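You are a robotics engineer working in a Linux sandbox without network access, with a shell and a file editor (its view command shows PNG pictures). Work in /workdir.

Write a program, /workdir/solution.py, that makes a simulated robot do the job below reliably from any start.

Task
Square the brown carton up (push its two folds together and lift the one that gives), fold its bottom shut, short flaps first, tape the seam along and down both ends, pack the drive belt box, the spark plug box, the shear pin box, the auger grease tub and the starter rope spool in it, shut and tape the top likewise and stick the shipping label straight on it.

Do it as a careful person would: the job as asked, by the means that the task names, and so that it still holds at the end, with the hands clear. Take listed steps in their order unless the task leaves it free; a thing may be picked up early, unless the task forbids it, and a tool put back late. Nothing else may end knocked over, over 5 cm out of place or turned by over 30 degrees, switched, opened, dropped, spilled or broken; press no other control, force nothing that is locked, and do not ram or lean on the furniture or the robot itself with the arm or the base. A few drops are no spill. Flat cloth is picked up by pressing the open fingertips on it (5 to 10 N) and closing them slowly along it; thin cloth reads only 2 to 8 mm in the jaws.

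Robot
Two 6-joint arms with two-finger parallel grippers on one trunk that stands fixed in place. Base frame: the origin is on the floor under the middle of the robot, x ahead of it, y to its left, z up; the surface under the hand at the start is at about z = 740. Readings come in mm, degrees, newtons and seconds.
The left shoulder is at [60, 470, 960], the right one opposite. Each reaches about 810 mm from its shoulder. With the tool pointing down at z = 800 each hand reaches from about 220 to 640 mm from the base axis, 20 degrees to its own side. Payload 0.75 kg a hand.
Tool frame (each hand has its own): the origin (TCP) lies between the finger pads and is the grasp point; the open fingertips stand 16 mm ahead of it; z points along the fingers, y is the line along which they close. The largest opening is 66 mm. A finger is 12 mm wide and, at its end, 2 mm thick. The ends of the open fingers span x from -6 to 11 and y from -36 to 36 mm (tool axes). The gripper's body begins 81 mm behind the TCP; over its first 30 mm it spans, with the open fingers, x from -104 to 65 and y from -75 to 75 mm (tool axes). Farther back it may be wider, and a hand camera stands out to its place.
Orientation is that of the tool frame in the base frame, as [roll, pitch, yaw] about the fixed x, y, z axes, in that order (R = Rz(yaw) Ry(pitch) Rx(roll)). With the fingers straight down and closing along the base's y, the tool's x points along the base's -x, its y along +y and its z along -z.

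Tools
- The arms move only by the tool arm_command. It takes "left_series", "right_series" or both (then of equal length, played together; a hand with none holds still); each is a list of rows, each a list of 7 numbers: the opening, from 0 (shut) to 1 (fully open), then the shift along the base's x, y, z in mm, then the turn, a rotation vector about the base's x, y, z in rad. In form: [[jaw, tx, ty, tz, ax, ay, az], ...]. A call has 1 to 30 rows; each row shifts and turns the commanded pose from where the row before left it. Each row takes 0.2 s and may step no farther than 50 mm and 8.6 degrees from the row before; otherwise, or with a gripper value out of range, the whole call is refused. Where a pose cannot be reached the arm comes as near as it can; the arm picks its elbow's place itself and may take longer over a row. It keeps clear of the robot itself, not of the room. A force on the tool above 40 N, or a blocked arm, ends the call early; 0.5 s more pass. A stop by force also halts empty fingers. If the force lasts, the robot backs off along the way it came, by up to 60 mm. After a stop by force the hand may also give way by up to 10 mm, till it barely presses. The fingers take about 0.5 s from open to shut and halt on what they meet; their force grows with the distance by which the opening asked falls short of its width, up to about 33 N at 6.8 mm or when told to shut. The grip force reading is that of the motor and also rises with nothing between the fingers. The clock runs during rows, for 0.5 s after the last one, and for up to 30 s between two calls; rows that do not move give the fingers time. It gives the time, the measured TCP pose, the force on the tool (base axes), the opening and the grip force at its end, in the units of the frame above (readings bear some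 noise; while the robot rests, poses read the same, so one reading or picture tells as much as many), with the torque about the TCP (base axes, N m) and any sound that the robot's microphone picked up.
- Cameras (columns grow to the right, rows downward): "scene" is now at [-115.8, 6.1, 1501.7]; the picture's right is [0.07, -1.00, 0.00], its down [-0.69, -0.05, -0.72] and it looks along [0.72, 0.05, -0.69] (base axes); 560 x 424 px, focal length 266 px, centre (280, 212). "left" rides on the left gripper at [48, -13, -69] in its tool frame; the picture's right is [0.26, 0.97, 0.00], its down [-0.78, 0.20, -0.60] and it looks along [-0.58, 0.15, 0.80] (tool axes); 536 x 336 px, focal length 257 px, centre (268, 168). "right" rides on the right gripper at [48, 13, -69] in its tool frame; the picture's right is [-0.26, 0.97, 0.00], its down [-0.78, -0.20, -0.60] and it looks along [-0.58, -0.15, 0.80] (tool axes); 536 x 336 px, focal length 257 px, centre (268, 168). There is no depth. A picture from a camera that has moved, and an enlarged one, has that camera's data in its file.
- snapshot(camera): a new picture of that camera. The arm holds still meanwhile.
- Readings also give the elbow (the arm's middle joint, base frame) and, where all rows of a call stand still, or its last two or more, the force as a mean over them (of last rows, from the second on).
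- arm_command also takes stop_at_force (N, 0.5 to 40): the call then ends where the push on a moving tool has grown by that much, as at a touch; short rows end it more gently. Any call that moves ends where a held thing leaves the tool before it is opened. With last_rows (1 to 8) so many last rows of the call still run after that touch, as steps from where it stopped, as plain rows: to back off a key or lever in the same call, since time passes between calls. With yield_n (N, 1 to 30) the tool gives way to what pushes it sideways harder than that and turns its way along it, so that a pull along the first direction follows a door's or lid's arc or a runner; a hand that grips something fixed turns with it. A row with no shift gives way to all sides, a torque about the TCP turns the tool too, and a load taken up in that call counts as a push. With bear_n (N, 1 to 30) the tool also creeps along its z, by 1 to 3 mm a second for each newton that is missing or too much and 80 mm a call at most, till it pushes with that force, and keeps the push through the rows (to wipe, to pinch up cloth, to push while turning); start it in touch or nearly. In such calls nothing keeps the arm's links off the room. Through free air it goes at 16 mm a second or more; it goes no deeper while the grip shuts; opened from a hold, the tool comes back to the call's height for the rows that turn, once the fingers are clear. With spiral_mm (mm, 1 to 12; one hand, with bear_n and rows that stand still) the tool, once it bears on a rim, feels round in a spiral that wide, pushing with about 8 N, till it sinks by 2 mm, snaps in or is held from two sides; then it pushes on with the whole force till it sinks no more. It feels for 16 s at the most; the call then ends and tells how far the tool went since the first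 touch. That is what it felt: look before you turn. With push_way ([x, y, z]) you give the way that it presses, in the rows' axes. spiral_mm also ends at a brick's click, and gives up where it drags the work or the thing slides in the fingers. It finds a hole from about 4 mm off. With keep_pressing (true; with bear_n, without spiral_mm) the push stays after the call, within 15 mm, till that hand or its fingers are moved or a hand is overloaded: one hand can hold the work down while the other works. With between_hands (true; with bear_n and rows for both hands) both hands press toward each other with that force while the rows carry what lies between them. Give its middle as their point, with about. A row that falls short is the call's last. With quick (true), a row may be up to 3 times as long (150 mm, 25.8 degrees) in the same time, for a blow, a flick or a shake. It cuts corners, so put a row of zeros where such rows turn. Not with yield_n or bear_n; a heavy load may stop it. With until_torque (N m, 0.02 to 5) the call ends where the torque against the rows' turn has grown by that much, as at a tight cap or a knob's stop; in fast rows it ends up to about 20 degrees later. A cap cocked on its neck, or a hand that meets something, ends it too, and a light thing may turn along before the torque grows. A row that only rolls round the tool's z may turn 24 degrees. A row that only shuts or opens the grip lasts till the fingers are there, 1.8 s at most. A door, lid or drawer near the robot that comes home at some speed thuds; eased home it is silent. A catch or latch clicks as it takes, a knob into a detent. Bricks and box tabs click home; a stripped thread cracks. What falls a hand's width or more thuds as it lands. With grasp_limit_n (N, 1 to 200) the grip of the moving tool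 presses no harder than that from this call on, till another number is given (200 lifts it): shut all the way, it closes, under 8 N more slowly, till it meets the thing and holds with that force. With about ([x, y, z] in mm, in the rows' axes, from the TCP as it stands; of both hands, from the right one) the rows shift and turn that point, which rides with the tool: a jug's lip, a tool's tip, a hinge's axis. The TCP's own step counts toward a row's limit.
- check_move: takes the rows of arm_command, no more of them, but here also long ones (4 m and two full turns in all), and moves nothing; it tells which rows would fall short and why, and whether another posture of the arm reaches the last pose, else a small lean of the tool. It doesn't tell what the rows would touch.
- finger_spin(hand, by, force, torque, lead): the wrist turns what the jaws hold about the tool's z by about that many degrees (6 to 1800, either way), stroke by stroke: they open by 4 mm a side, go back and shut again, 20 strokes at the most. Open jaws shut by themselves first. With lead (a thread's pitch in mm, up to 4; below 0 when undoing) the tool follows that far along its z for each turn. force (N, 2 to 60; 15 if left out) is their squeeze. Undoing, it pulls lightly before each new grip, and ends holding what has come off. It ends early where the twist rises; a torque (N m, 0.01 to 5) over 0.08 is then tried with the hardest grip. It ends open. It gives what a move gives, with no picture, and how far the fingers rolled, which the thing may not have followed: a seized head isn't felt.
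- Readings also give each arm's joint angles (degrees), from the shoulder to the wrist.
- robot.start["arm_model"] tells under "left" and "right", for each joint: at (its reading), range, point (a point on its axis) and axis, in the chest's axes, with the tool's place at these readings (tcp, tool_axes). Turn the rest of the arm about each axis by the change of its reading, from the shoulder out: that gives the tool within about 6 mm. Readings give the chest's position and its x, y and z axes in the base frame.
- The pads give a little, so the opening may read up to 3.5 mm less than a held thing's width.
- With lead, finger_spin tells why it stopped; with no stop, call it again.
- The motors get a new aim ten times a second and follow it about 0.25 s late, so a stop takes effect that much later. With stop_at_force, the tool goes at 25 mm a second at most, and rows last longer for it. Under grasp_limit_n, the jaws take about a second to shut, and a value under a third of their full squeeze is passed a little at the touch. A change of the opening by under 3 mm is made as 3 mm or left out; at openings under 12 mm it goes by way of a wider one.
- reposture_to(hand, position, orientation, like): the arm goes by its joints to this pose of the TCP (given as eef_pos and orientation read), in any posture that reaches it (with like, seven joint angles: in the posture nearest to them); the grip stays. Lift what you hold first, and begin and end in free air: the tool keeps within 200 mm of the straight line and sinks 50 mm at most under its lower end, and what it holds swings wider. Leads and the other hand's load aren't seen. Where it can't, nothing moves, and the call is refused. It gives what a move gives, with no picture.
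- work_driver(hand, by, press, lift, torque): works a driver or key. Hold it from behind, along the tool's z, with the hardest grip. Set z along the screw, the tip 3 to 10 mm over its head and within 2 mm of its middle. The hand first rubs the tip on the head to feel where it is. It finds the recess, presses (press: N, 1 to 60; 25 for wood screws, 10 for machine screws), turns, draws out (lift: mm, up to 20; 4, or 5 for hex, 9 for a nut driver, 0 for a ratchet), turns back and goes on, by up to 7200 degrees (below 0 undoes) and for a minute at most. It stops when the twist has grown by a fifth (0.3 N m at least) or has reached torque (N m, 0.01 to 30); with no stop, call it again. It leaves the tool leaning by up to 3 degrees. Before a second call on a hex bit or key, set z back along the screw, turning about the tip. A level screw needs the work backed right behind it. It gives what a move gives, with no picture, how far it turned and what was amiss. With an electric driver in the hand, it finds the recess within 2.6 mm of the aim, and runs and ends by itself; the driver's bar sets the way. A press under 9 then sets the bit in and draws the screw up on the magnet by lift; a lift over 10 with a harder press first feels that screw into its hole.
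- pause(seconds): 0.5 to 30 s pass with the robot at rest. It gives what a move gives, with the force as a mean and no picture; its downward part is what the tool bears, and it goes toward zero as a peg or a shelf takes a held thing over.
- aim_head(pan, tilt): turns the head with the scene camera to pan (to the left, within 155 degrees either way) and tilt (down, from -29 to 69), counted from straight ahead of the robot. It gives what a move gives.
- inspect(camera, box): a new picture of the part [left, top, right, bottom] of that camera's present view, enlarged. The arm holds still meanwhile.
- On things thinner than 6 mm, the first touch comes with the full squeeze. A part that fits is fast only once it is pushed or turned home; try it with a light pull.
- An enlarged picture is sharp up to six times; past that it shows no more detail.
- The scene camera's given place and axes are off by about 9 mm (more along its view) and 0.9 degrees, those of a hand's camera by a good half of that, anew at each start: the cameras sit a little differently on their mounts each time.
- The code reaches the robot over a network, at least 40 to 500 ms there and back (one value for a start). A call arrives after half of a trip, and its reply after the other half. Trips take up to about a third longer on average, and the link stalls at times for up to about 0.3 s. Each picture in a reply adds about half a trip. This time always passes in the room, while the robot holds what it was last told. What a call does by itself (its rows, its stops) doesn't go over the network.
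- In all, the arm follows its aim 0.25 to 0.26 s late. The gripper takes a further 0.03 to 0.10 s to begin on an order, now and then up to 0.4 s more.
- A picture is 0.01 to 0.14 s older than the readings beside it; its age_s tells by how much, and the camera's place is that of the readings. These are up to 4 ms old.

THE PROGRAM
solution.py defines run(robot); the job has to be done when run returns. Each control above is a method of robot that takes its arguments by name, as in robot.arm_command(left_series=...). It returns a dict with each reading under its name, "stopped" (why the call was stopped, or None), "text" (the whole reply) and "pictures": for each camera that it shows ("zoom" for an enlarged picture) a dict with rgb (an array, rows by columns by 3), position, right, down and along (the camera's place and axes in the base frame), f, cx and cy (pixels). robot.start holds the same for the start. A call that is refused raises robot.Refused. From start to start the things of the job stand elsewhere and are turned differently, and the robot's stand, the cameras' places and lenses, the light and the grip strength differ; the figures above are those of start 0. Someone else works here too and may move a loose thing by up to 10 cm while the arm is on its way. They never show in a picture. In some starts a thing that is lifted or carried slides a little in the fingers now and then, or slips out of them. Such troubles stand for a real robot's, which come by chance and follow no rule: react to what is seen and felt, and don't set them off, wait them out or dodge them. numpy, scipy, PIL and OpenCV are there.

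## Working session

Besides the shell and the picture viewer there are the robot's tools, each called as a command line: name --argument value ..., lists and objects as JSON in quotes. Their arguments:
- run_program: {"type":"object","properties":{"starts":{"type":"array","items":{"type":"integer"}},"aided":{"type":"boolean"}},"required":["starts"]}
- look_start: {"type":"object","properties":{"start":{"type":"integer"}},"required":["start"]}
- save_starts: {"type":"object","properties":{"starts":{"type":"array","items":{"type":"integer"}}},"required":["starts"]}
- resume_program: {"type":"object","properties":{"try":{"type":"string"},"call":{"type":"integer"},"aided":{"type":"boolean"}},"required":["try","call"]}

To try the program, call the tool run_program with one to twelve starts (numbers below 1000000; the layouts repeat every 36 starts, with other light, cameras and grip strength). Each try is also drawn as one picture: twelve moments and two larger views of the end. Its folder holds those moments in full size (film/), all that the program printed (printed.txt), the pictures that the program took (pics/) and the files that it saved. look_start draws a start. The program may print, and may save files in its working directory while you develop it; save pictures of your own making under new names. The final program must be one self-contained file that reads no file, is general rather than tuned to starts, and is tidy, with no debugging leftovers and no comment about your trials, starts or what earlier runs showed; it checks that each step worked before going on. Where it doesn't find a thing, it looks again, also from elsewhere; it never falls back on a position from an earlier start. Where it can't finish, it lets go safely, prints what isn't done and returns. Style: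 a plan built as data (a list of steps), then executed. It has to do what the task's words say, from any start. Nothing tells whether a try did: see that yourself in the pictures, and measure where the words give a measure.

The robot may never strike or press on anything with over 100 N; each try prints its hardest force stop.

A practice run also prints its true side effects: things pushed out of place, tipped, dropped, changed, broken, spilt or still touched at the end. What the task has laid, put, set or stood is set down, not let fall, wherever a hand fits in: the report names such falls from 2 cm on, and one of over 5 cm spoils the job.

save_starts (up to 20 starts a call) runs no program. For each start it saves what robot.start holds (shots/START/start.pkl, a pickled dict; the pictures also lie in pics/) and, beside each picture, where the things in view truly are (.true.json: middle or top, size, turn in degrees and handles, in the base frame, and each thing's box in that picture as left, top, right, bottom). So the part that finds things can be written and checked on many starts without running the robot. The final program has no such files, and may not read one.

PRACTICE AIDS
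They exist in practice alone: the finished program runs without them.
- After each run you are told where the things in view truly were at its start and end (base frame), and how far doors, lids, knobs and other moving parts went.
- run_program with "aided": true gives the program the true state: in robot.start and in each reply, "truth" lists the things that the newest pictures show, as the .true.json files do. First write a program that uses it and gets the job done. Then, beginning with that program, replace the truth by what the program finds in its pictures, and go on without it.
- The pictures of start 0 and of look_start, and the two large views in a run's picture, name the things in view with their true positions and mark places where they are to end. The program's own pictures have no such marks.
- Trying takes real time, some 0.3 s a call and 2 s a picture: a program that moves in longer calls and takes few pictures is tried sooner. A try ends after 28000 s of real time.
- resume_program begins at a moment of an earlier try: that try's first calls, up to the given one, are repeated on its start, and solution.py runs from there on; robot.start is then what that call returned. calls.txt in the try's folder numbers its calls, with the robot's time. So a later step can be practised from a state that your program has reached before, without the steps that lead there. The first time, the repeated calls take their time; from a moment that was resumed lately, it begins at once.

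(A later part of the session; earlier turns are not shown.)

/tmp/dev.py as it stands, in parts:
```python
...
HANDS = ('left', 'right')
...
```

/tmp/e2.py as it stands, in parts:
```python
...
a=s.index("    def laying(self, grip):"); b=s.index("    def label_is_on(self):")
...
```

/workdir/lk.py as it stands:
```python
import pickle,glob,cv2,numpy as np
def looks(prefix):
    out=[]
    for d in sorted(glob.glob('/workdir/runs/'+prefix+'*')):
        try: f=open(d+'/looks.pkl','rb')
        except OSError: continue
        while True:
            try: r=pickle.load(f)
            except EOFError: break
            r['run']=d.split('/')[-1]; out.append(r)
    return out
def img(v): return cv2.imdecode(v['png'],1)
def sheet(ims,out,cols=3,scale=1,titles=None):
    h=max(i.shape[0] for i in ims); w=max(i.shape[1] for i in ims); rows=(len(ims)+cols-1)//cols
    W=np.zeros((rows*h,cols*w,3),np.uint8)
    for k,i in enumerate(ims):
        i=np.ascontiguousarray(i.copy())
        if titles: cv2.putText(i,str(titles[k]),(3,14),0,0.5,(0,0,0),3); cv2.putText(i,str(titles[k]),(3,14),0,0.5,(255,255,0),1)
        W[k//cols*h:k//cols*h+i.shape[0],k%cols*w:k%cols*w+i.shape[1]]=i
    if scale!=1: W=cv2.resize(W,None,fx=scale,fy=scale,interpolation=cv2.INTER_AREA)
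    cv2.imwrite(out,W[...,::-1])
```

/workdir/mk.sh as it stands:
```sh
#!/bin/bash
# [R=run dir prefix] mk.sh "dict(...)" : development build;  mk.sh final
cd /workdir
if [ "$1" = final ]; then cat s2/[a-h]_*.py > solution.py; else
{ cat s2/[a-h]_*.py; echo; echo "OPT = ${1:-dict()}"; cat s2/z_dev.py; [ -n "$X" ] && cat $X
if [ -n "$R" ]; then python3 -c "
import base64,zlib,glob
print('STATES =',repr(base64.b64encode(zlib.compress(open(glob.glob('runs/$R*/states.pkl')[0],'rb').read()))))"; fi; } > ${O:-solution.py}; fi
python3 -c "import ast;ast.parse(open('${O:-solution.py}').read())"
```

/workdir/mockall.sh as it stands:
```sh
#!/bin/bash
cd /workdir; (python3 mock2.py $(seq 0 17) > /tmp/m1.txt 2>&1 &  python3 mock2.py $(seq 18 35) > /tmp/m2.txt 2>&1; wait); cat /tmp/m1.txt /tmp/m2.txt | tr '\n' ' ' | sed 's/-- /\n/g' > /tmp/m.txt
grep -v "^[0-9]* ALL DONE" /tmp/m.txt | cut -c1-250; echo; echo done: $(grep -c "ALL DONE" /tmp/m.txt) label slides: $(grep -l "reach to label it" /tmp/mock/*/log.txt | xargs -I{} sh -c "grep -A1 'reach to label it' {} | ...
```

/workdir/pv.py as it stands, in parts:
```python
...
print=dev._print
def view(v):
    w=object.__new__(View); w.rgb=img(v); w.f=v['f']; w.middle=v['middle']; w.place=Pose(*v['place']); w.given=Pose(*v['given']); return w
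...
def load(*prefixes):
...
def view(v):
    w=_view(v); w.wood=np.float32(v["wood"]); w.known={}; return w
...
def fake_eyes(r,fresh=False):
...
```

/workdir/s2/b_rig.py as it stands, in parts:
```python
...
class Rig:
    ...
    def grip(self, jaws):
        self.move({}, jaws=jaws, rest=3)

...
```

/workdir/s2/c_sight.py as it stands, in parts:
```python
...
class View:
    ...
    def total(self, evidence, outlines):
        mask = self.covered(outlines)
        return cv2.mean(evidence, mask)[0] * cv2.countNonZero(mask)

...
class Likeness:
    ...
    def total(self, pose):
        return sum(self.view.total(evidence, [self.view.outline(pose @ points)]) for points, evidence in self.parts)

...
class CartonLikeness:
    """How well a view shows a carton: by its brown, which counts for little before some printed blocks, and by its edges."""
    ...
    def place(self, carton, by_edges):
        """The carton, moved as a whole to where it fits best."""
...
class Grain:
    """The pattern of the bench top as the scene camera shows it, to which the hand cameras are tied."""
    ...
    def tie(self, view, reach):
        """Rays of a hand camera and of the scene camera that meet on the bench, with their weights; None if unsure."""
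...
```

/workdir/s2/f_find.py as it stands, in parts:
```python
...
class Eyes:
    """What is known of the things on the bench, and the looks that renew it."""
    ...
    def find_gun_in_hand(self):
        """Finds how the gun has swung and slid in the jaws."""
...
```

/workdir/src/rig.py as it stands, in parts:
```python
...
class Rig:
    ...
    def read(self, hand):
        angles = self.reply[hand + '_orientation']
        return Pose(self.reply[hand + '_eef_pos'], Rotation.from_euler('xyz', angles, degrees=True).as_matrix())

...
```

```bash
cd /workdir; cat > t11.py <<'EOF'
# old against new vision code on recorded looks
from pv import *
old={'__name__':'old'}; exec(''.join(open(f).read() for f in sorted(glob.glob('s2_bak_096/[a-h]_*.py'))),old)
L=load('096_start124')
r=L[0]; print(r['kind'],len(r['views']))
V=[view(v) for v in r['views']]
def oview(w):
    o=object.__new__(old['View']); o.__dict__.update(rgb=w.rgb,f=w.f,middle=w.middle,wood=w.wood,known={},place=old['Pose'](w.place.p,w.place.R),given=old['Pose'](w.given.p,w.given.R)); return o
sc=[w for w,v in zip(V,r['views']) if v['cam']=='scene']; hs=[w for w,v in zip(V,r['views']) if v['cam'] in HANDS]
G1,G0=Grain(sc),old['Grain']([oview(w) for w in sc])
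for w in hs[:5]:
    w.place=w.given; o=oview(w); a,b=G1.tie(w,7.2),G0.tie(o,7.2); print(a and len(a[0]),b and len(b[0]),np.abs(w.place.p-o.place.p).max())
for r in [r for r in L if r['kind']=='find_carton'][:12:3]:
    e=fake_eyes(r); w=e.V[0]; c=e.carton
    oc=old['Carton'](old['Pose'](c.rim.p,c.rim.R),c.shear,c.flaps,c.far_flaps,c.taped)
    print(CartonLikeness(w,[]).total(c),old['CartonLikeness'](oview(w),[]).total(oc))
r=[r for r in L if r['kind']=='find_gun_in_hand'][0]; e=fake_eyes(r); Eyes.find_gun_in_hand(e); print(e.gun.grip.p)
EOF
python3 t11.py && ./mockall.sh
```

```text
calibrate 26
20 20 0.0
245 245 0.0
191 191 0.0
179 179 0.0
None None 0.0
102579.05 102579.05
78936.45 78936.45
75326.016 75326.016
50200.0 50200.0
[-204.    33.5   -8.7]


done: 36 label slides: 4
```

```bash
cd /workdir; ./mk.sh final; cp solution.py final_097.py; grep -n "truth\|open(\|pickle" solution.py
```

```text
(no output)
```

run_program --starts '[126,127,128,129]'

```text
start 126: the program ran to its end; ended at 281 s after 227 calls; force stops 0; side effects: none; picture: runs/097_start126/film.png
truly, at the start (base frame, mm): brown carton middle [431.0, -11.0, 742.0], turned -82.0 degrees; drive belt box middle [271.0, 302.0, 753.0], turned 99.0 degrees; brown carton inside top [387.0, -18.0, 818.0], turned -82.0 degrees; spark plug box middle [483.0, 262.0, 752.0], turned -173.0 degrees; shear pin box middle [218.0, 47.0, 754.0], turned 82.0 degrees; auger grease tub middle [596.0, -55.0, 758.0], turned 33.0 degrees; starter rope spool middle [365.0, 240.0, 755.0], turned 125.0 degrees; shipping label middle [567.0, -380.0, 815.0], turned -88.0 degrees; brown carton left wall middle [426.0, 23.0, 748.0], turned to 2.0 degrees (shut 90.0, open 0.0); brown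 carton left top flap middle [510.0, 36.0, 748.0], turned to 0.0 degrees (shut 90.0, open 0.0); brown carton left bottom flap middle [342.0, 11.0, 748.0], turned to 0.0 degrees (shut 90.0, open 0.0); brown carton front bottom flap middle [343.0, -24.0, 742.0], turned to 0.0 degrees (shut 90.0, open 0.0); brown carton back bottom flap middle [365.0, -172.0, 751.0], turned to 0.0 degrees (shut 90.0, open 0.0); brown carton front top flap middle [519.0, 2.0, 742.0], turned to 0.0 degrees (shut 90.0, open 0.0); brown carton back wall middle [453.0, -160.0, 751.0], turned to 178.0 degrees (shut 90.0, open 0.0); brown carton back top flap middle [541.0, -147.0, 751.0], turned to 0.0 degrees (shut 90.0, open 0.0)
truly, at the end (base frame, mm): drive belt box middle [271.0, 302.0, 753.0], turned 99.0 degrees; brown carton inside top [387.0, -18.0, 818.0], turned -82.0 degrees; spark plug box middle [483.0, 262.0, 752.0], turned -173.0 degrees; shear pin box middle [218.0, 47.0, 754.0], turned 82.0 degrees; auger grease tub middle [596.0, -55.0, 758.0], turned 33.0 degrees; starter rope spool middle [365.0, 240.0, 755.0], turned 125.0 degrees; shipping label middle [567.0, -380.0, 815.0], turned -88.0 degrees; red tape gun middle [483.0, -531.0, 769.0], turned -10.0 degrees; label feeder middle [593.0, -379.0, 777.0], turned -88.0 degrees; brown carton right bottom flap middle [374.0, -207.0, 744.0], turned to -0.0 degrees (shut 90.0, open 0.0); brown carton back bottom flap middle [365.0, -172.0, 751.0], turned to 0.0 degrees (shut 90.0, open 0.0); brown carton right wall middle [458.0, -195.0, 744.0], turned to 2.0 degrees (shut 90.0, open 0.0); brown carton back wall middle [453.0, -160.0, 751.0], turned to 178.0 degrees (shut 90.0, open 0.0)
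truly, parts that move: brown carton left wall turns from 90 (shut) to 0 (open) degrees: 2 at the start, 2 to 2 on the way, 2 at the end; brown carton left top flap turns from 90 (shut) to 0 (open) degrees: 0 at the start, 0 to 0 on the way, 0 at the end; brown carton left bottom flap turns from 90 (shut) to 0 (open) degrees: 0 at the start, 0 to 0 on the way, 0 at the end; brown carton front bottom flap turns from 90 (shut) to 0 (open) degrees: 0 at the start, 0 to 0 on the way, 0 at the end; brown carton back bottom flap turns from 90 (shut) to 0 (open) degrees: 0 at the start, 0 to 0 on the way, 0 at the end; brown carton front top flap turns from 90 (shut) to 0 (open) degrees: 0 at the start, 0 to 0 on the way, 0 at the end; brown carton back wall turns from 90 (shut) to 0 (open) degrees: 178 at the start, 178 to 178 on the way, 178 at the end; brown carton back top flap turns from 90 (shut) to 0 (open) degrees: 0 at the start, 0 to 0 on the way, 0 at the end
Trouble as I look over the bench: the shear pin box is not to be seen.
Trouble as I draw back: the shear pin box is not to be seen.
Trouble as I look over the bench: the shear pin box is not to be seen.
Trouble as I draw back: the shear pin box is not to be seen.
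Trouble as I look over the bench: the shear pin box is not to be seen.
Trouble as I draw back: the shear pin box is not to be seen.
Not done: look over the bench; make room for the carton; draw the flat carton into reach; square the carton up; stand it bottom up; slide the carton into reach to fold its bottom; fold the short bottom flaps in; spread the long bottom flaps; fold the short bottom flaps down; fold the long bottom flaps; slide the carton into reach to start taping its bottom; take the tape gun; tape the bottom from one end; slide the carton into reach to finish taping its bottom; tape the bottom to the other end; put the tape gun back; turn the carton over; slide the carton into reach to pack it; spread the long top flaps; pack the drive belt box; pack the spark plug box; pack the shear pin box; pack the auger grease tub; pack the starter rope spool; fold the short top flaps down; fold the long top flaps; slide the carton into reach to start taping its top; take the tape gun; tape the top from one end; slide the carton into reach to finish taping its top; tape the top to the other end; put the tape gun back; slide the carton into reach to label it; take the label; lay the label on the carton; press the label on

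start 127: the program ran to its end; ended at 1428 s after 651 calls; force stops 0; side effects: none; picture: runs/097_start127/film.png
truly, at the start (base frame, mm): brown carton middle [400.0, -55.0, 742.0], turned -74.0 degrees; drive belt box middle [588.0, 92.0, 753.0], turned -31.0 degrees; brown carton inside top [357.0, -67.0, 818.0], turned -74.0 degrees; spark plug box middle [350.0, 163.0, 752.0], turned -85.0 degrees; shear pin box middle [452.0, 161.0, 754.0], turned -67.0 degrees; auger grease tub middle [614.0, -78.0, 758.0], turned 52.0 degrees; starter rope spool middle [329.0, 279.0, 755.0], turned -101.0 degrees; shipping label middle [553.0, -369.0, 815.0], turned -92.0 degrees; brown carton back bottom flap middle [356.0, -223.0, 751.0], turned to 0.0 degrees (shut 90.0, open 0.0); brown carton front bottom flap middle [315.0, -79.0, 742.0], turned to 0.0 degrees (shut 90.0, open 0.0); brown carton left bottom flap middle [309.0, -44.0, 748.0], turned to 0.0 degrees (shut 90.0, open 0.0); brown carton back wall middle [441.0, -199.0, 751.0], turned to 178.0 degrees (shut 90.0, open 0.0); brown carton left wall middle [390.0, -21.0, 748.0], turned to 2.0 degrees (shut 90.0, open 0.0); brown carton back top flap middle [527.0, -174.0, 751.0], turned to 0.0 degrees (shut 90.0, open 0.0); brown carton front top flap middle [486.0, -30.0, 742.0], turned to 0.0 degrees (shut 90.0, open 0.0); brown carton left top flap middle [472.0, 2.0, 748.0], turned to 0.0 degrees (shut 90.0, open 0.0)
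truly, at the end (base frame, mm): brown carton middle [354.0, -142.0, 792.0], turned 156.0 degrees; starter rope spool middle [302.0, -75.0, 762.0], turned -77.0 degrees; shipping label middle [392.0, -43.0, 845.0], turned -115.0 degrees; red tape gun middle [537.0, -524.0, 769.0], turned 4.0 degrees; label feeder middle [579.0, -370.0, 777.0], turned -92.0 degrees; brown carton front top flap middle [369.0, -108.0, 843.0], turned to 90.0 degrees (shut 90.0, open 0.0); brown carton left top flap middle [452.0, -103.0, 839.0], turned to 90.0 degrees (shut 90.0, open 0.0); brown carton left wall middle [487.0, -118.0, 792.0], turned to 89.6 degrees (shut 90.0, open 0.0)
truly, parts that move: brown carton back bottom flap turns from 90 (shut) to 0 (open) degrees: 0 at the start, -37.7 to 90.3 on the way, 90 at the end; brown carton front bottom flap turns from 90 (shut) to 0 (open) degrees: 0 at the start, -38.9 to 90.4 on the way, 90 at the end; brown carton left bottom flap turns from 90 (shut) to 0 (open) degrees: 0 at the start, 0 to 145.6 on the way, 89.7 at the end; brown carton back wall turns from 90 (shut) to 0 (open) degrees: 178 at the start, 45 to 178 on the way, 90.4 at the end; brown carton left wall turns from 90 (shut) to 0 (open) degrees: 2 at the start, 2 to 135 on the way, 89.6 at the end; brown carton back top flap turns from 90 (shut) to 0 (open) degrees: 0 at the start, -38 to 90.3 on the way, 90.3 at the end; brown carton front top flap turns from 90 (shut) to 0 (open) degrees: 0 at the start, -38 to 90.3 on the way, 90 at the end; brown carton left top flap turns from 90 (shut) to 0 (open) degrees: 0 at the start, 0 to 138.6 on the way, 90 at the end
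The carton is packed, taped and labelled.

start 128: the program ran to its end; ended at 1287 s after 631 calls; force stops 0; side effects: none; picture: runs/097_start128/film.png
truly, at the start (base frame, mm): drive belt box middle [488.0, 151.0, 753.0], turned 138.0 degrees; brown carton inside top [267.0, 1.0, 818.0], turned -69.0 degrees; spark plug box middle [526.0, 319.0, 752.0], turned 122.0 degrees; shear pin box middle [380.0, 220.0, 754.0], turned -113.0 degrees; auger grease tub middle [602.0, 136.0, 758.0], turned 69.0 degrees; starter rope spool middle [272.0, 270.0, 755.0], turned 84.0 degrees; shipping label middle [501.0, -301.0, 815.0], turned -103.0 degrees; brown carton left top flap middle [376.0, 80.0, 748.0], turned to 0.0 degrees (shut 90.0, open 0.0); brown carton left wall middle [296.0, 50.0, 748.0], turned to 2.0 degrees (shut 90.0, open 0.0); brown carton front top flap middle [392.0, 48.0, 742.0], turned to 0.0 degrees (shut 90.0, open 0.0); brown carton front bottom flap middle [225.0, -14.0, 742.0], turned to 0.0 degrees (shut 90.0, open 0.0); brown carton left bottom flap middle [217.0, 20.0, 748.0], turned to 0.0 degrees (shut 90.0, open 0.0); brown carton back wall middle [361.0, -123.0, 751.0], turned to 178.0 degrees (shut 90.0, open 0.0); brown carton back bottom flap middle [278.0, -154.0, 751.0], turned to 0.0 degrees (shut 90.0, open 0.0); brown carton back top flap middle [444.0, -92.0, 751.0], turned to 0.0 degrees (shut 90.0, open 0.0); leaflet middle [760.0, 94.0, 873.0], turned -93.0 degrees
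truly, at the end (base frame, mm): brown carton middle [354.0, -140.0, 792.0], turned 155.0 degrees; starter rope spool middle [306.0, -72.0, 762.0], turned 94.0 degrees; shipping label middle [398.0, -44.0, 845.0], turned -115.0 degrees; red tape gun middle [404.0, -481.0, 769.0], turned 2.0 degrees; label feeder middle [526.0, -307.0, 777.0], turned -103.0 degrees; brown carton front top flap middle [370.0, -106.0, 843.0], turned to 90.1 degrees (shut 90.0, open 0.0); brown carton left top flap middle [452.0, -101.0, 839.0], turned to 90.0 degrees (shut 90.0, open 0.0); brown carton left wall middle [487.0, -117.0, 792.0], turned to 89.3 degrees (shut 90.0, open 0.0); brown carton right top flap middle [318.0, -39.0, 839.0], turned to 90.0 degrees (shut 90.0, open 0.0)
truly, parts that move: brown carton left top flap turns from 90 (shut) to 0 (open) degrees: 0 at the start, 0 to 139.7 on the way, 90 at the end; brown carton left wall turns from 90 (shut) to 0 (open) degrees: 2 at the start, 2 to 135 on the way, 89.3 at the end; brown carton front top flap turns from 90 (shut) to 0 (open) degrees: 0 at the start, -39.4 to 90.3 on the way, 90.1 at the end; brown carton front bottom flap turns from 90 (shut) to 0 (open) degrees: 0 at the start, -42.4 to 90.3 on the way, 90 at the end; brown carton left bottom flap turns from 90 (shut) to 0 (open) degrees: 0 at the start, 0 to 145.2 on the way, 89.7 at the end; brown carton back wall turns from 90 (shut) to 0 (open) degrees: 178 at the start, 45 to 178 on the way, 90.7 at the end; brown carton back bottom flap turns from 90 (shut) to 0 (open) degrees: 0 at the start, -40.8 to 90.3 on the way, 90 at the end; brown carton back top flap turns from 90 (shut) to 0 (open) degrees: 0 at the start, -38.4 to 90.3 on the way, 90.3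 at the end
The carton is packed, taped and labelled.

start 129: the program ran to its end; ended at 1404 s after 635 calls; force stops 0; side effects: none; picture: runs/097_start129/film.png
truly, at the start (base frame, mm): drive belt box middle [486.0, 378.0, 753.0], turned -20.0 degrees; brown carton inside top [359.0, -7.0, 818.0], turned -90.0 degrees; spark plug box middle [555.0, 232.0, 752.0], turned 143.0 degrees; shear pin box middle [352.0, 229.0, 754.0], turned -177.0 degrees; auger grease tub middle [466.0, 240.0, 758.0], turned -174.0 degrees; starter rope spool middle [222.0, 149.0, 755.0], turned 144.0 degrees; shipping label middle [565.0, -312.0, 815.0], turned -91.0 degrees; brown carton back bottom flap middle [315.0, -157.0, 751.0], turned to 0.0 degrees (shut 90.0, open 0.0); brown carton front bottom flap middle [315.0, -7.0, 742.0], turned to 0.0 degrees (shut 90.0, open 0.0); brown carton back wall middle [404.0, -156.0, 751.0], turned to 178.0 degrees (shut 90.0, open 0.0); brown carton left bottom flap middle [319.0, 28.0, 748.0], turned to 0.0 degrees (shut 90.0, open 0.0); brown carton left wall middle [404.0, 29.0, 748.0], turned to 2.0 degrees (shut 90.0, open 0.0); brown carton back top flap middle [493.0, -156.0, 751.0], turned to 0.0 degrees (shut 90.0, open 0.0); brown carton front top flap middle [493.0, -6.0, 742.0], turned to 0.0 degrees (shut 90.0, open 0.0); brown carton left top flap middle [489.0, 29.0, 748.0], turned to 0.0 degrees (shut 90.0, open 0.0); label feeder middle [591.0, -313.0, 777.0], turned -91.0 degrees
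truly, at the end (base frame, mm): brown carton middle [356.0, -144.0, 792.0], turned 157.0 degrees; starter rope spool middle [302.0, -72.0, 762.0], turned 116.0 degrees; shipping label middle [394.0, -42.0, 845.0], turned -114.0 degrees; red tape gun middle [472.0, -497.0, 769.0], turned 18.0 degrees; label feeder middle [591.0, -313.0, 777.0], turned -91.0 degrees; brown carton front top flap middle [371.0, -109.0, 843.0], turned to 90.1 degrees (shut 90.0, open 0.0); brown carton left top flap middle [450.0, -102.0, 839.0], turned to 90.0 degrees (shut 90.0, open 0.0); brown carton left wall middle [486.0, -115.0, 792.0], turned to 87.4 degrees (shut 90.0, open 0.0)
truly, parts that move: brown carton back bottom flap turns from 90 (shut) to 0 (open) degrees: 0 at the start, -36.6 to 90.3 on the way, 90 at the end; brown carton front bottom flap turns from 90 (shut) to 0 (open) degrees: 0 at the start, -38.2 to 90.4 on the way, 90 at the end; brown carton back wall turns from 90 (shut) to 0 (open) degrees: 178 at the start, 45 to 178 on the way, 92.6 at the end; brown carton left bottom flap turns from 90 (shut) to 0 (open) degrees: 0 at the start, 0 to 142.4 on the way, 89.7 at the end; brown carton left wall turns from 90 (shut) to 0 (open) degrees: 2 at the start, 2 to 135 on the way, 87.4 at the end; brown carton back top flap turns from 90 (shut) to 0 (open) degrees: 0 at the start, -37.7 to 90.3 on the way, 90.3 at the end; brown carton front top flap turns from 90 (shut) to 0 (open) degrees: 0 at the start, -38.2 to 90.3 on the way, 90.1 at the end; brown carton left top flap turns from 90 (shut) to 0 (open) degrees: 0 at the start, 0 to 143.3 on the way, 90 at the end
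Trouble as I pack the drive belt box: the jaws have missed the drive belt box.
The carton is packed, taped and labelled.
```

```bash
cd /workdir; ls runs/097_start126 runs/097_start126/pics; cat runs/097_start126/printed.txt; cat runs/097_start126/calls.txt | head -40; wc -l s2/*.py
```

```text
runs/097_start126:
calls.txt
film
film.png
pics
printed.txt
solution.py

runs/097_start126/pics:
000_left.json
000_left.png
000_right.json
000_right.png
000_scene.json
000_scene.png
003_scene.json
003_scene.png
004_zoom.json
004_zoom.png
005_zoom.json
005_zoom.png
006_zoom.json
006_zoom.png
007_zoom.json
007_zoom.png
008_zoom.json
008_zoom.png
009_zoom.json
009_zoom.png
010_zoom.json
010_zoom.png
011_zoom.json
011_zoom.png
014_left.json
014_left.png
015_right.json
015_right.png
018_left.json
018_left.png
019_right.json
019_right.png
022_left.json
022_left.png
023_right.json
023_right.png
026_left.json
026_left.png
027_right.json
027_right.png
029_left.json
029_left.png
031_right.json
031_right.png
034_left.json
034_left.png
035_right.json
035_right.png
038_left.json
038_left.png
039_right.json
039_right.png
042_left.json
042_left.png
043_right.json
043_right.png
046_scene.json
046_scene.png
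047_scene.json
047_scene.png
048_scene.json
048_scene.png
049_zoom.json
049_zoom.png
050_zoom.json
050_zoom.png
051_zoom.json
051_zoom.png
052_zoom.json
052_zoom.png
053_zoom.json
053_zoom.png
054_zoom.json
054_zoom.png
055_zoom.json
055_zoom.png
058_left.json
058_left.png
061_left.json
061_left.png
065_right.json
065_right.png
069_right.json
069_right.png
072_left.json
072_left.png
076_left.json
076_left.png
080_right.json
080_right.png
083_right.json
083_right.png
086_zoom.json
086_zoom.png
087_zoom.json
087_zoom.png
088_zoom.json
088_zoom.png
089_zoom.json
089_zoom.png
090_zoom.json
090_zoom.png
091_zoom.json
091_zoom.png
092_zoom.json
092_zoom.png
094_left.json
094_left.png
098_left.json
098_left.png
102_right.json
102_right.png
105_right.json
105_right.png
109_left.json
109_left.png
112_left.json
112_left.png
116_right.json
116_right.png
119_right.json
119_right.png
121_scene.json
121_scene.png
122_zoom.json
122_zoom.png
123_zoom.json
123_zoom.png
124_zoom.json
124_zoom.png
125_zoom.json
125_zoom.png
126_zoom.json
126_zoom.png
127_zoom.json
127_zoom.png
128_zoom.json
128_zoom.png
130_left.json
130_left.png
134_left.json
134_left.png
137_right.json
137_right.png
141_right.json
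141_right.png
144_left.json
144_left.png
148_left.json
148_left.png
151_right.json
151_right.png
155_right.json
155_right.png
157_zoom.json
157_zoom.png
158_zoom.json
158_zoom.png
159_zoom.json
159_zoom.png
160_zoom.json
160_zoom.png
161_zoom.json
161_zoom.png
162_zoom.json
162_zoom.png
163_zoom.json
163_zoom.png
165_left.json
165_left.png
169_left.json
169_left.png
172_right.json
172_right.png
175_right.json
175_right.png
179_left.json
179_left.png
182_left.json
182_left.png
185_right.json
185_right.png
189_right.json
189_right.png
191_scene.json
191_scene.png
192_zoom.json
192_zoom.png
193_zoom.json
193_zoom.png
194_zoom.json
194_zoom.png
195_zoom.json
195_zoom.png
196_zoom.json
196_zoom.png
197_zoom.json
197_zoom.png
198_zoom.json
198_zoom.png
200_left.json
200_left.png
203_left.json
203_left.png
207_right.json
207_right.png
210_right.json
210_right.png
213_left.json
213_left.png
217_left.json
217_left.png
220_right.json
220_right.png
223_right.json
223_right.png
225_zoom.json
225_zoom.png
226_zoom.json
226_zoom.png
227_zoom.json
227_zoom.png
228_zoom.json
228_zoom.png
229_zoom.json
229_zoom.png
231_zoom.json
231_zoom.png
232_zoom.json
232_zoom.png
234_left.json
234_left.png
237_left.json
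237_left.png
240_right.json
240_right.png
244_right.json
244_right.png
247_left.json
247_left.png
250_left.json
250_left.png
253_right.json
253_right.png
257_right.json
257_right.png
Trouble as I look over the bench: the shear pin box is not to be seen.
Trouble as I draw back: the shear pin box is not to be seen.
Trouble as I look over the bench: the shear pin box is not to be seen.
Trouble as I draw back: the shear pin box is not to be seen.
Trouble as I look over the bench: the shear pin box is not to be seen.
Trouble as I draw back: the shear pin box is not to be seen.
Not done: look over the bench; make room for the carton; draw the flat carton into reach; square the carton up; stand it bottom up; slide the carton into reach to fold its bottom; fold the short bottom flaps in; spread the long bottom flaps; fold the short bottom flaps down; fold the long bottom flaps; slide the carton into reach to start taping its bottom; take the tape gun; tape the bottom from one end; slide the carton into reach to finish taping its bottom; tape the bottom to the other end; put the tape gun back; turn the carton over; slide the carton into reach to pack it; spread the long top flaps; pack the drive belt box; pack the spark plug box; pack the shear pin box; pack the auger grease tub; pack the starter rope spool; fold the short top flaps down; fold the long top flaps; slide the carton into reach to start taping its top; take the tape gun; tape the top from one end; slide the carton into reach to finish taping its top; tape the top to the other end; put the tape gun back; slide the carton into reach to label it; take the label; lay the label on the carton; press the label on
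1 3.0 s arm_command
2 4.3 s aim_head
3 4.4 s snapshot
4 4.7 s inspect
5 4.9 s inspect
6 5.1 s inspect
7 5.3 s inspect
8 5.5 s inspect
9 5.8 s inspect
10 6.0 s inspect
11 6.2 s inspect
12 13.5 s arm_command
13 13.7 s snapshot
14 14.9 s snapshot
15 19.4 s arm_command
16 19.6 s snapshot
17 20.9 s snapshot
18 24.8 s arm_command
19 24.9 s snapshot
20 25.9 s snapshot
21 32.4 s arm_command
22 32.6 s snapshot
23 33.5 s snapshot
24 37.3 s arm_command
25 37.5 s snapshot
26 38.8 s snapshot
27 44.8 s arm_command
28 45.0 s snapshot
29 45.8 s snapshot
30 49.9 s arm_command
31 50.0 s snapshot
32 51.1 s snapshot
33 58.5 s arm_command
34 58.7 s snapshot
35 59.8 s snapshot
36 64.2 s arm_command
37 65.5 s snapshot
38 65.8 s snapshot
39 66.2 s snapshot
40 66.6 s inspect
   275 s2/a_kin.py
   295 s2/b_rig.py
   399 s2/c_sight.py
   211 s2/d_things.py
    79 s2/e_eyes.py
   206 s2/f_find.py
   756 s2/g_job.py
    88 s2/h_plan.py
   167 s2/z_dev.py
  2476 total
```

```bash
cd /workdir; cat s2/f_find.py
```

```text
CLEAR, SURE, LIKELY, GLIMPSED = 0.65, 0.55, 0.3, 0.07  # how much of a thing a view shows
LOOKOUTS = grid((270, 540), (400, 130, -130, -400), [TABLE])
TAPE_SPOTS = {'start': [grid(range(-102, -30, 4), (-8, 8), [3])],
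              'finish': [grid(range(-102, 103, 4), (-8, 8), [3]), grid([HALF[0]], (-8, 8), range(-34, -9, 3))]}


class Eyes:
    """What is known of the things on the bench, and the looks that renew it."""

    def __init__(self, robot):
        self.rig = Rig(robot)
        self.cameras = Cameras(self.rig)
        self.goods = [Good(*good) for good in GOODS]
        self.gun, self.feeder, self.leaflet = Gun(), Feeder(), Leaflet()
        self.carton = None
        self.doubted = None  # the pose of a thing that a look from close by did not bear out

    def obstacles(self, *without):
        things = [*self.goods, self.carton, self.gun, self.feeder, self.leaflet]
        return [STAND] + [block for thing in things if thing and thing not in without for block in thing.blocks()]

    def park(self, *hands):
        self.rig.travel(dict.fromkeys(sorted(hands or HANDS, key=lambda h: -self.rig.pose(h).p[2]), HOME), self.obstacles())

    def find_everything(self):
        likeness = Likeness(self.cameras.whole(), Leaflet.parts)
        guesses = [level(x, y, TABLE, 0) for x, y in grid(range(480, 840, 20), range(-400, 401, 50))]
        leaflet = likeness.fit(max(guesses, key=likeness.total))
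        self.leaflet.pose = leaflet.pose if leaflet.share > LIKELY else None
        self.find_carton()
        self.find_things()

    # -------------------------------------------- the rigid things

    def looks(self, thing, views):
        """Views in which to seek a thing: those at hand, of where it was, of the whole bench, and from the hands."""
        yield views
        if thing.pose:
            yield [self.close_look(thing, thing.pose)]
        yield self.cameras.overview()
        for spot in LOOKOUTS:
            yield self.look_from_above(spot)

    def close_look(self, thing, pose):
        return self.cameras.zoom(pose @ thing.middle, thing.radius)

    def look_from_above(self, spot):
        """The view of a spot from a free hand, if one can get there."""
        def options(hand):
            outward = azimuth(spot - SHOULDER[hand])
            return [(0.3 * lean + 0.05 * abs(roll), [Pose(spot, R) @ Pose(vec(50, 0, -290))])
                    for lean in (0, 15, 30) for roll in range(-135, 136, 45)
                    for R in [axes(leaning(heading(outward), lean), heading(outward + 90 + roll))]]

        free = [hand for hand, arm in self.rig.arms.items() if not len(arm.held)]
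        try:
            variants = [{hand: options(hand)} for hand in free]
            choice = self.rig.choose(variants, self.obstacles(), [], dict.fromkeys(free, OPENING), 30)
        except Stuck:
            return []
        (hand, way), = choice.items()
        self.rig.travel({hand: way.postures[0]}, self.obstacles(), {hand: OPENING})
        view = self.cameras.from_hand(hand)
        self.park(hand)
        return [view]

    def sight(self, thing, view):
        """Where a view shows a thing best: on the bench, in the carton, or on the carton while that is flat."""
        flat = self.carton.is_flat
        blocks = self.obstacles(thing, *self.goods, flat and self.carton)[1:]
        if self.gun.grip:
            blocks += self.gun.blocks_at(self.rig.pose('right') @ self.gun.grip.inv())
        sighting = search(view, thing.parts, thing.z, thing.yaws, self.cameras.bench, blocks)
        if flat and sighting.pose and self.carton.blocks()[0].distance(vec(*sighting.pose.p[:2], TABLE + 5)) < -4:
            return search(view, thing.parts, thing.z + FLAT_TOP - TABLE, thing.yaws, self.cameras.bench, blocks)
        return sighting

    def find(self, thing, views=()):
        best = NOTHING
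        for more in self.looks(thing, views):
            seen = best_of(self.sight(thing, view) for view in more)
            closer = self.sight(thing, self.close_look(thing, seen.pose)) if GLIMPSED < seen.share <= SURE else NOTHING
            best = best_of([best, seen, closer])
            if best.share > SURE or best.share > LIKELY and self.carton.holds(best.pose.p):
                break
        if best.share < LIKELY:
            raise Stuck(f'the {thing.name} is not to be seen')
        thing.pose, thing.packed = best.pose, self.carton.holds(best.pose.p)

    def find_things(self):
        views = self.cameras.overview()
        for thing in (self.gun, self.feeder, *self.goods):
            if not (thing.packed or thing.grip):
                self.find(thing, views)

    def shows_in_carton(self, good):
        view = self.cameras.zoom(good.pose.p, 110)
        return Likeness(view, good.parts, view.hidden(good.pose.p, self.carton.blocks())).fit(good.pose).share > GLIMPSED

    def stays(self, thing, hand):
        """Whether a look from close by shows a thing in its place; glare may hide one end of a good."""
        was = thing.pose
        if thing is self.carton:
            likeness = self.look_at_carton(thing)
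            return all(was.gap(likeness.place(likeness.place(thing, False), True).pose) < vec(8, 4))
        is_good = thing in self.goods
        likeness = Likeness(self.cameras.from_hand(hand) if is_good else self.close_look(thing, was), thing.parts)
        seen = likeness.fit(was, len(thing.yaws) > 1)
        return likeness.share(was) > 0 and all(was.gap(seen.pose) < vec(30 if is_good and seen.share < CLEAR else 8, 6))

    def check_place(self, thing, hand):
        """Makes sure that a thing is still where a hand is about to work on it.

        The arm can spoil this look; so it is left out for a doubted place at which a free look has since found the thing.
        """
        doubted, self.doubted = self.doubted, None
        if not (doubted and max(doubted.gap(thing.pose)) < 3 or self.stays(thing, hand)):
            self.doubted = thing.pose
            raise Stuck(f'the {thing.name} seems to have been moved')

    def find_gun_in_hand(self):
        """Finds how the gun has swung and slid in the jaws."""
        tool, gun = self.rig.pose('right'), self.gun
        view = self.cameras.zoom(tool @ gun.grip.inv() @ vec(-80, 30, 0), 130)
        likeness, scale = Likeness(view, gun.head), view.f / length(tool.p - view.place.p)

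        def grip(x):
            return GUN_GRIP.turned(Y, x[0]).turned(Z, x[1]).shifted(vec(x[2], 0, x[3]))

        def score(x):
            return likeness.total(tool @ grip(x).inv()) / scale ** 2 - vec(0, 40, 2, 2) @ np.square(x)

        guess = max((vec(swing, 0, 0, 0) for swing in range(-51, 31, 3)), key=score)
        found = grip(climb(score, guess, vec(2, 1, 3, 3), 3)[1])
        if likeness.share(tool @ found.inv()) < SURE:
            raise Stuck('the tape gun is not to be seen in the hand')
        gun.grip, self.rig.arms['right'].held = found, placed(found.inv(), GUN_BALLS)

    # -------------------------------------------- the carton, its tape and its label

    def look_at_carton(self, carton):
        return CartonLikeness(self.cameras.zoom(carton.middle, 190), self.leaflet.blocks())

    def fit_carton(self, guesses):
        """Fits the best of some guesses in a close view, and again if it lies off that view's middle."""
        likeness = self.look_at_carton(guesses[0])
        best = max(map(likeness.fit, guesses), key=lambda sighting: likeness.total(sighting.pose))
        if length(best.pose.middle - guesses[0].middle) > 35:
            return self.look_at_carton(best.pose).fit(best.pose)
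        return best

    def postures(self):
        """The ways in which the carton may lie or stand, from what has been done to it."""
        if self.carton is None:
            return [Carton.lying(0 * Z, 0)]
        if max(*self.carton.flaps, *self.carton.far_flaps) > 30:
            return [self.carton]
        lying = [Carton.lying(0 * Z, self.carton.rim.yaw, shear) for shear in (2, 35, 80)]
        return [*lying, Carton(level(0, 0, ON_FLAPS, self.carton.rim.yaw), 88, [0] * 4, [0] * 4)]

    def guess_carton(self):
        """The likeliest places and postures of the carton, from the brown that the scene camera shows on the bench."""
        view = self.cameras.whole()
        likeness = CartonLikeness(view, self.leaflet.blocks())
        spots = CHART[::10, ::10][MID_BENCH[::10, ::10]]
        pixel = view.pixels(spots[sample(blur(likeness.brown, 20), view.pixels(spots)[None]).argmax()])
        guesses = []
        for posture, swing in itertools.product(self.postures(), range(0, 180, 45)):
            shift = on_level(view.place, view.rays(pixel), posture.middle[2]) - posture.middle
            guesses.append(likeness.place(posture.changed(vec(*shift[:2], swing, 0, 0, 0, 0, 0)), False))
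        guesses = sorted(guesses, key=lambda guess: -likeness.area(guess.panels()))[:2]
        return [guess.changed(swing * np.eye(8)[2]) for guess in guesses for swing in (0, 180)]

    def find_carton(self):
        best = self.fit_carton([self.carton]) if self.carton else NOTHING
        if best.share < 0.5:
            best = best_of([best, self.fit_carton(self.guess_carton())])
        if best.share < LIKELY:
            raise Stuck('the carton is not to be seen')
        self.carton = best.pose.facing_left() if best.pose.stands else best.pose

    def tape_lies(self, part):
        """Whether the tape covers the seam, and the near end wall, as far as a part of the taping should have brought it."""
        view = self.cameras.zoom(self.carton.rim.p, 130)
        orange = np.float32(view.shows('orange'))
        return all(sample(orange, view.pixels(self.carton.rim @ spots)[None]).mean() > 0.92 for spots in TAPE_SPOTS[part])

    def label_waits(self, hand):
        return Likeness(self.cameras.from_hand(hand), [(LABEL, 'white')]).share(self.feeder.pose) > 0.05

    def find_label_in_hand(self):
        """Finds how the label, which hangs straight down, has turned and slid in the jaws."""
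        tool = self.rig.pose('right')
        hanging = tool @ self.feeder.grip.inv()
        label = Likeness(self.cameras.zoom(hanging.p, 90), [(LABEL, 'pale')]).fit(hanging)
        if label.share > SURE:
            self.feeder.grip = label.pose.inv() @ tool

    def find_label(self):
        """The label's pose in the frame of the carton's rim; None if it is not on the top."""
        rim = self.carton.rim
        view, top = self.cameras.zoom(rim.p, 130), Block(rim, (150, 110, 60))
        label = search(view, [(LABEL, 'white')], rim.p[2] + BOARD, range(0, 180, 15), top, self.leaflet.blocks())
        return rim.inv() @ label.pose if label.share > SURE else None
```

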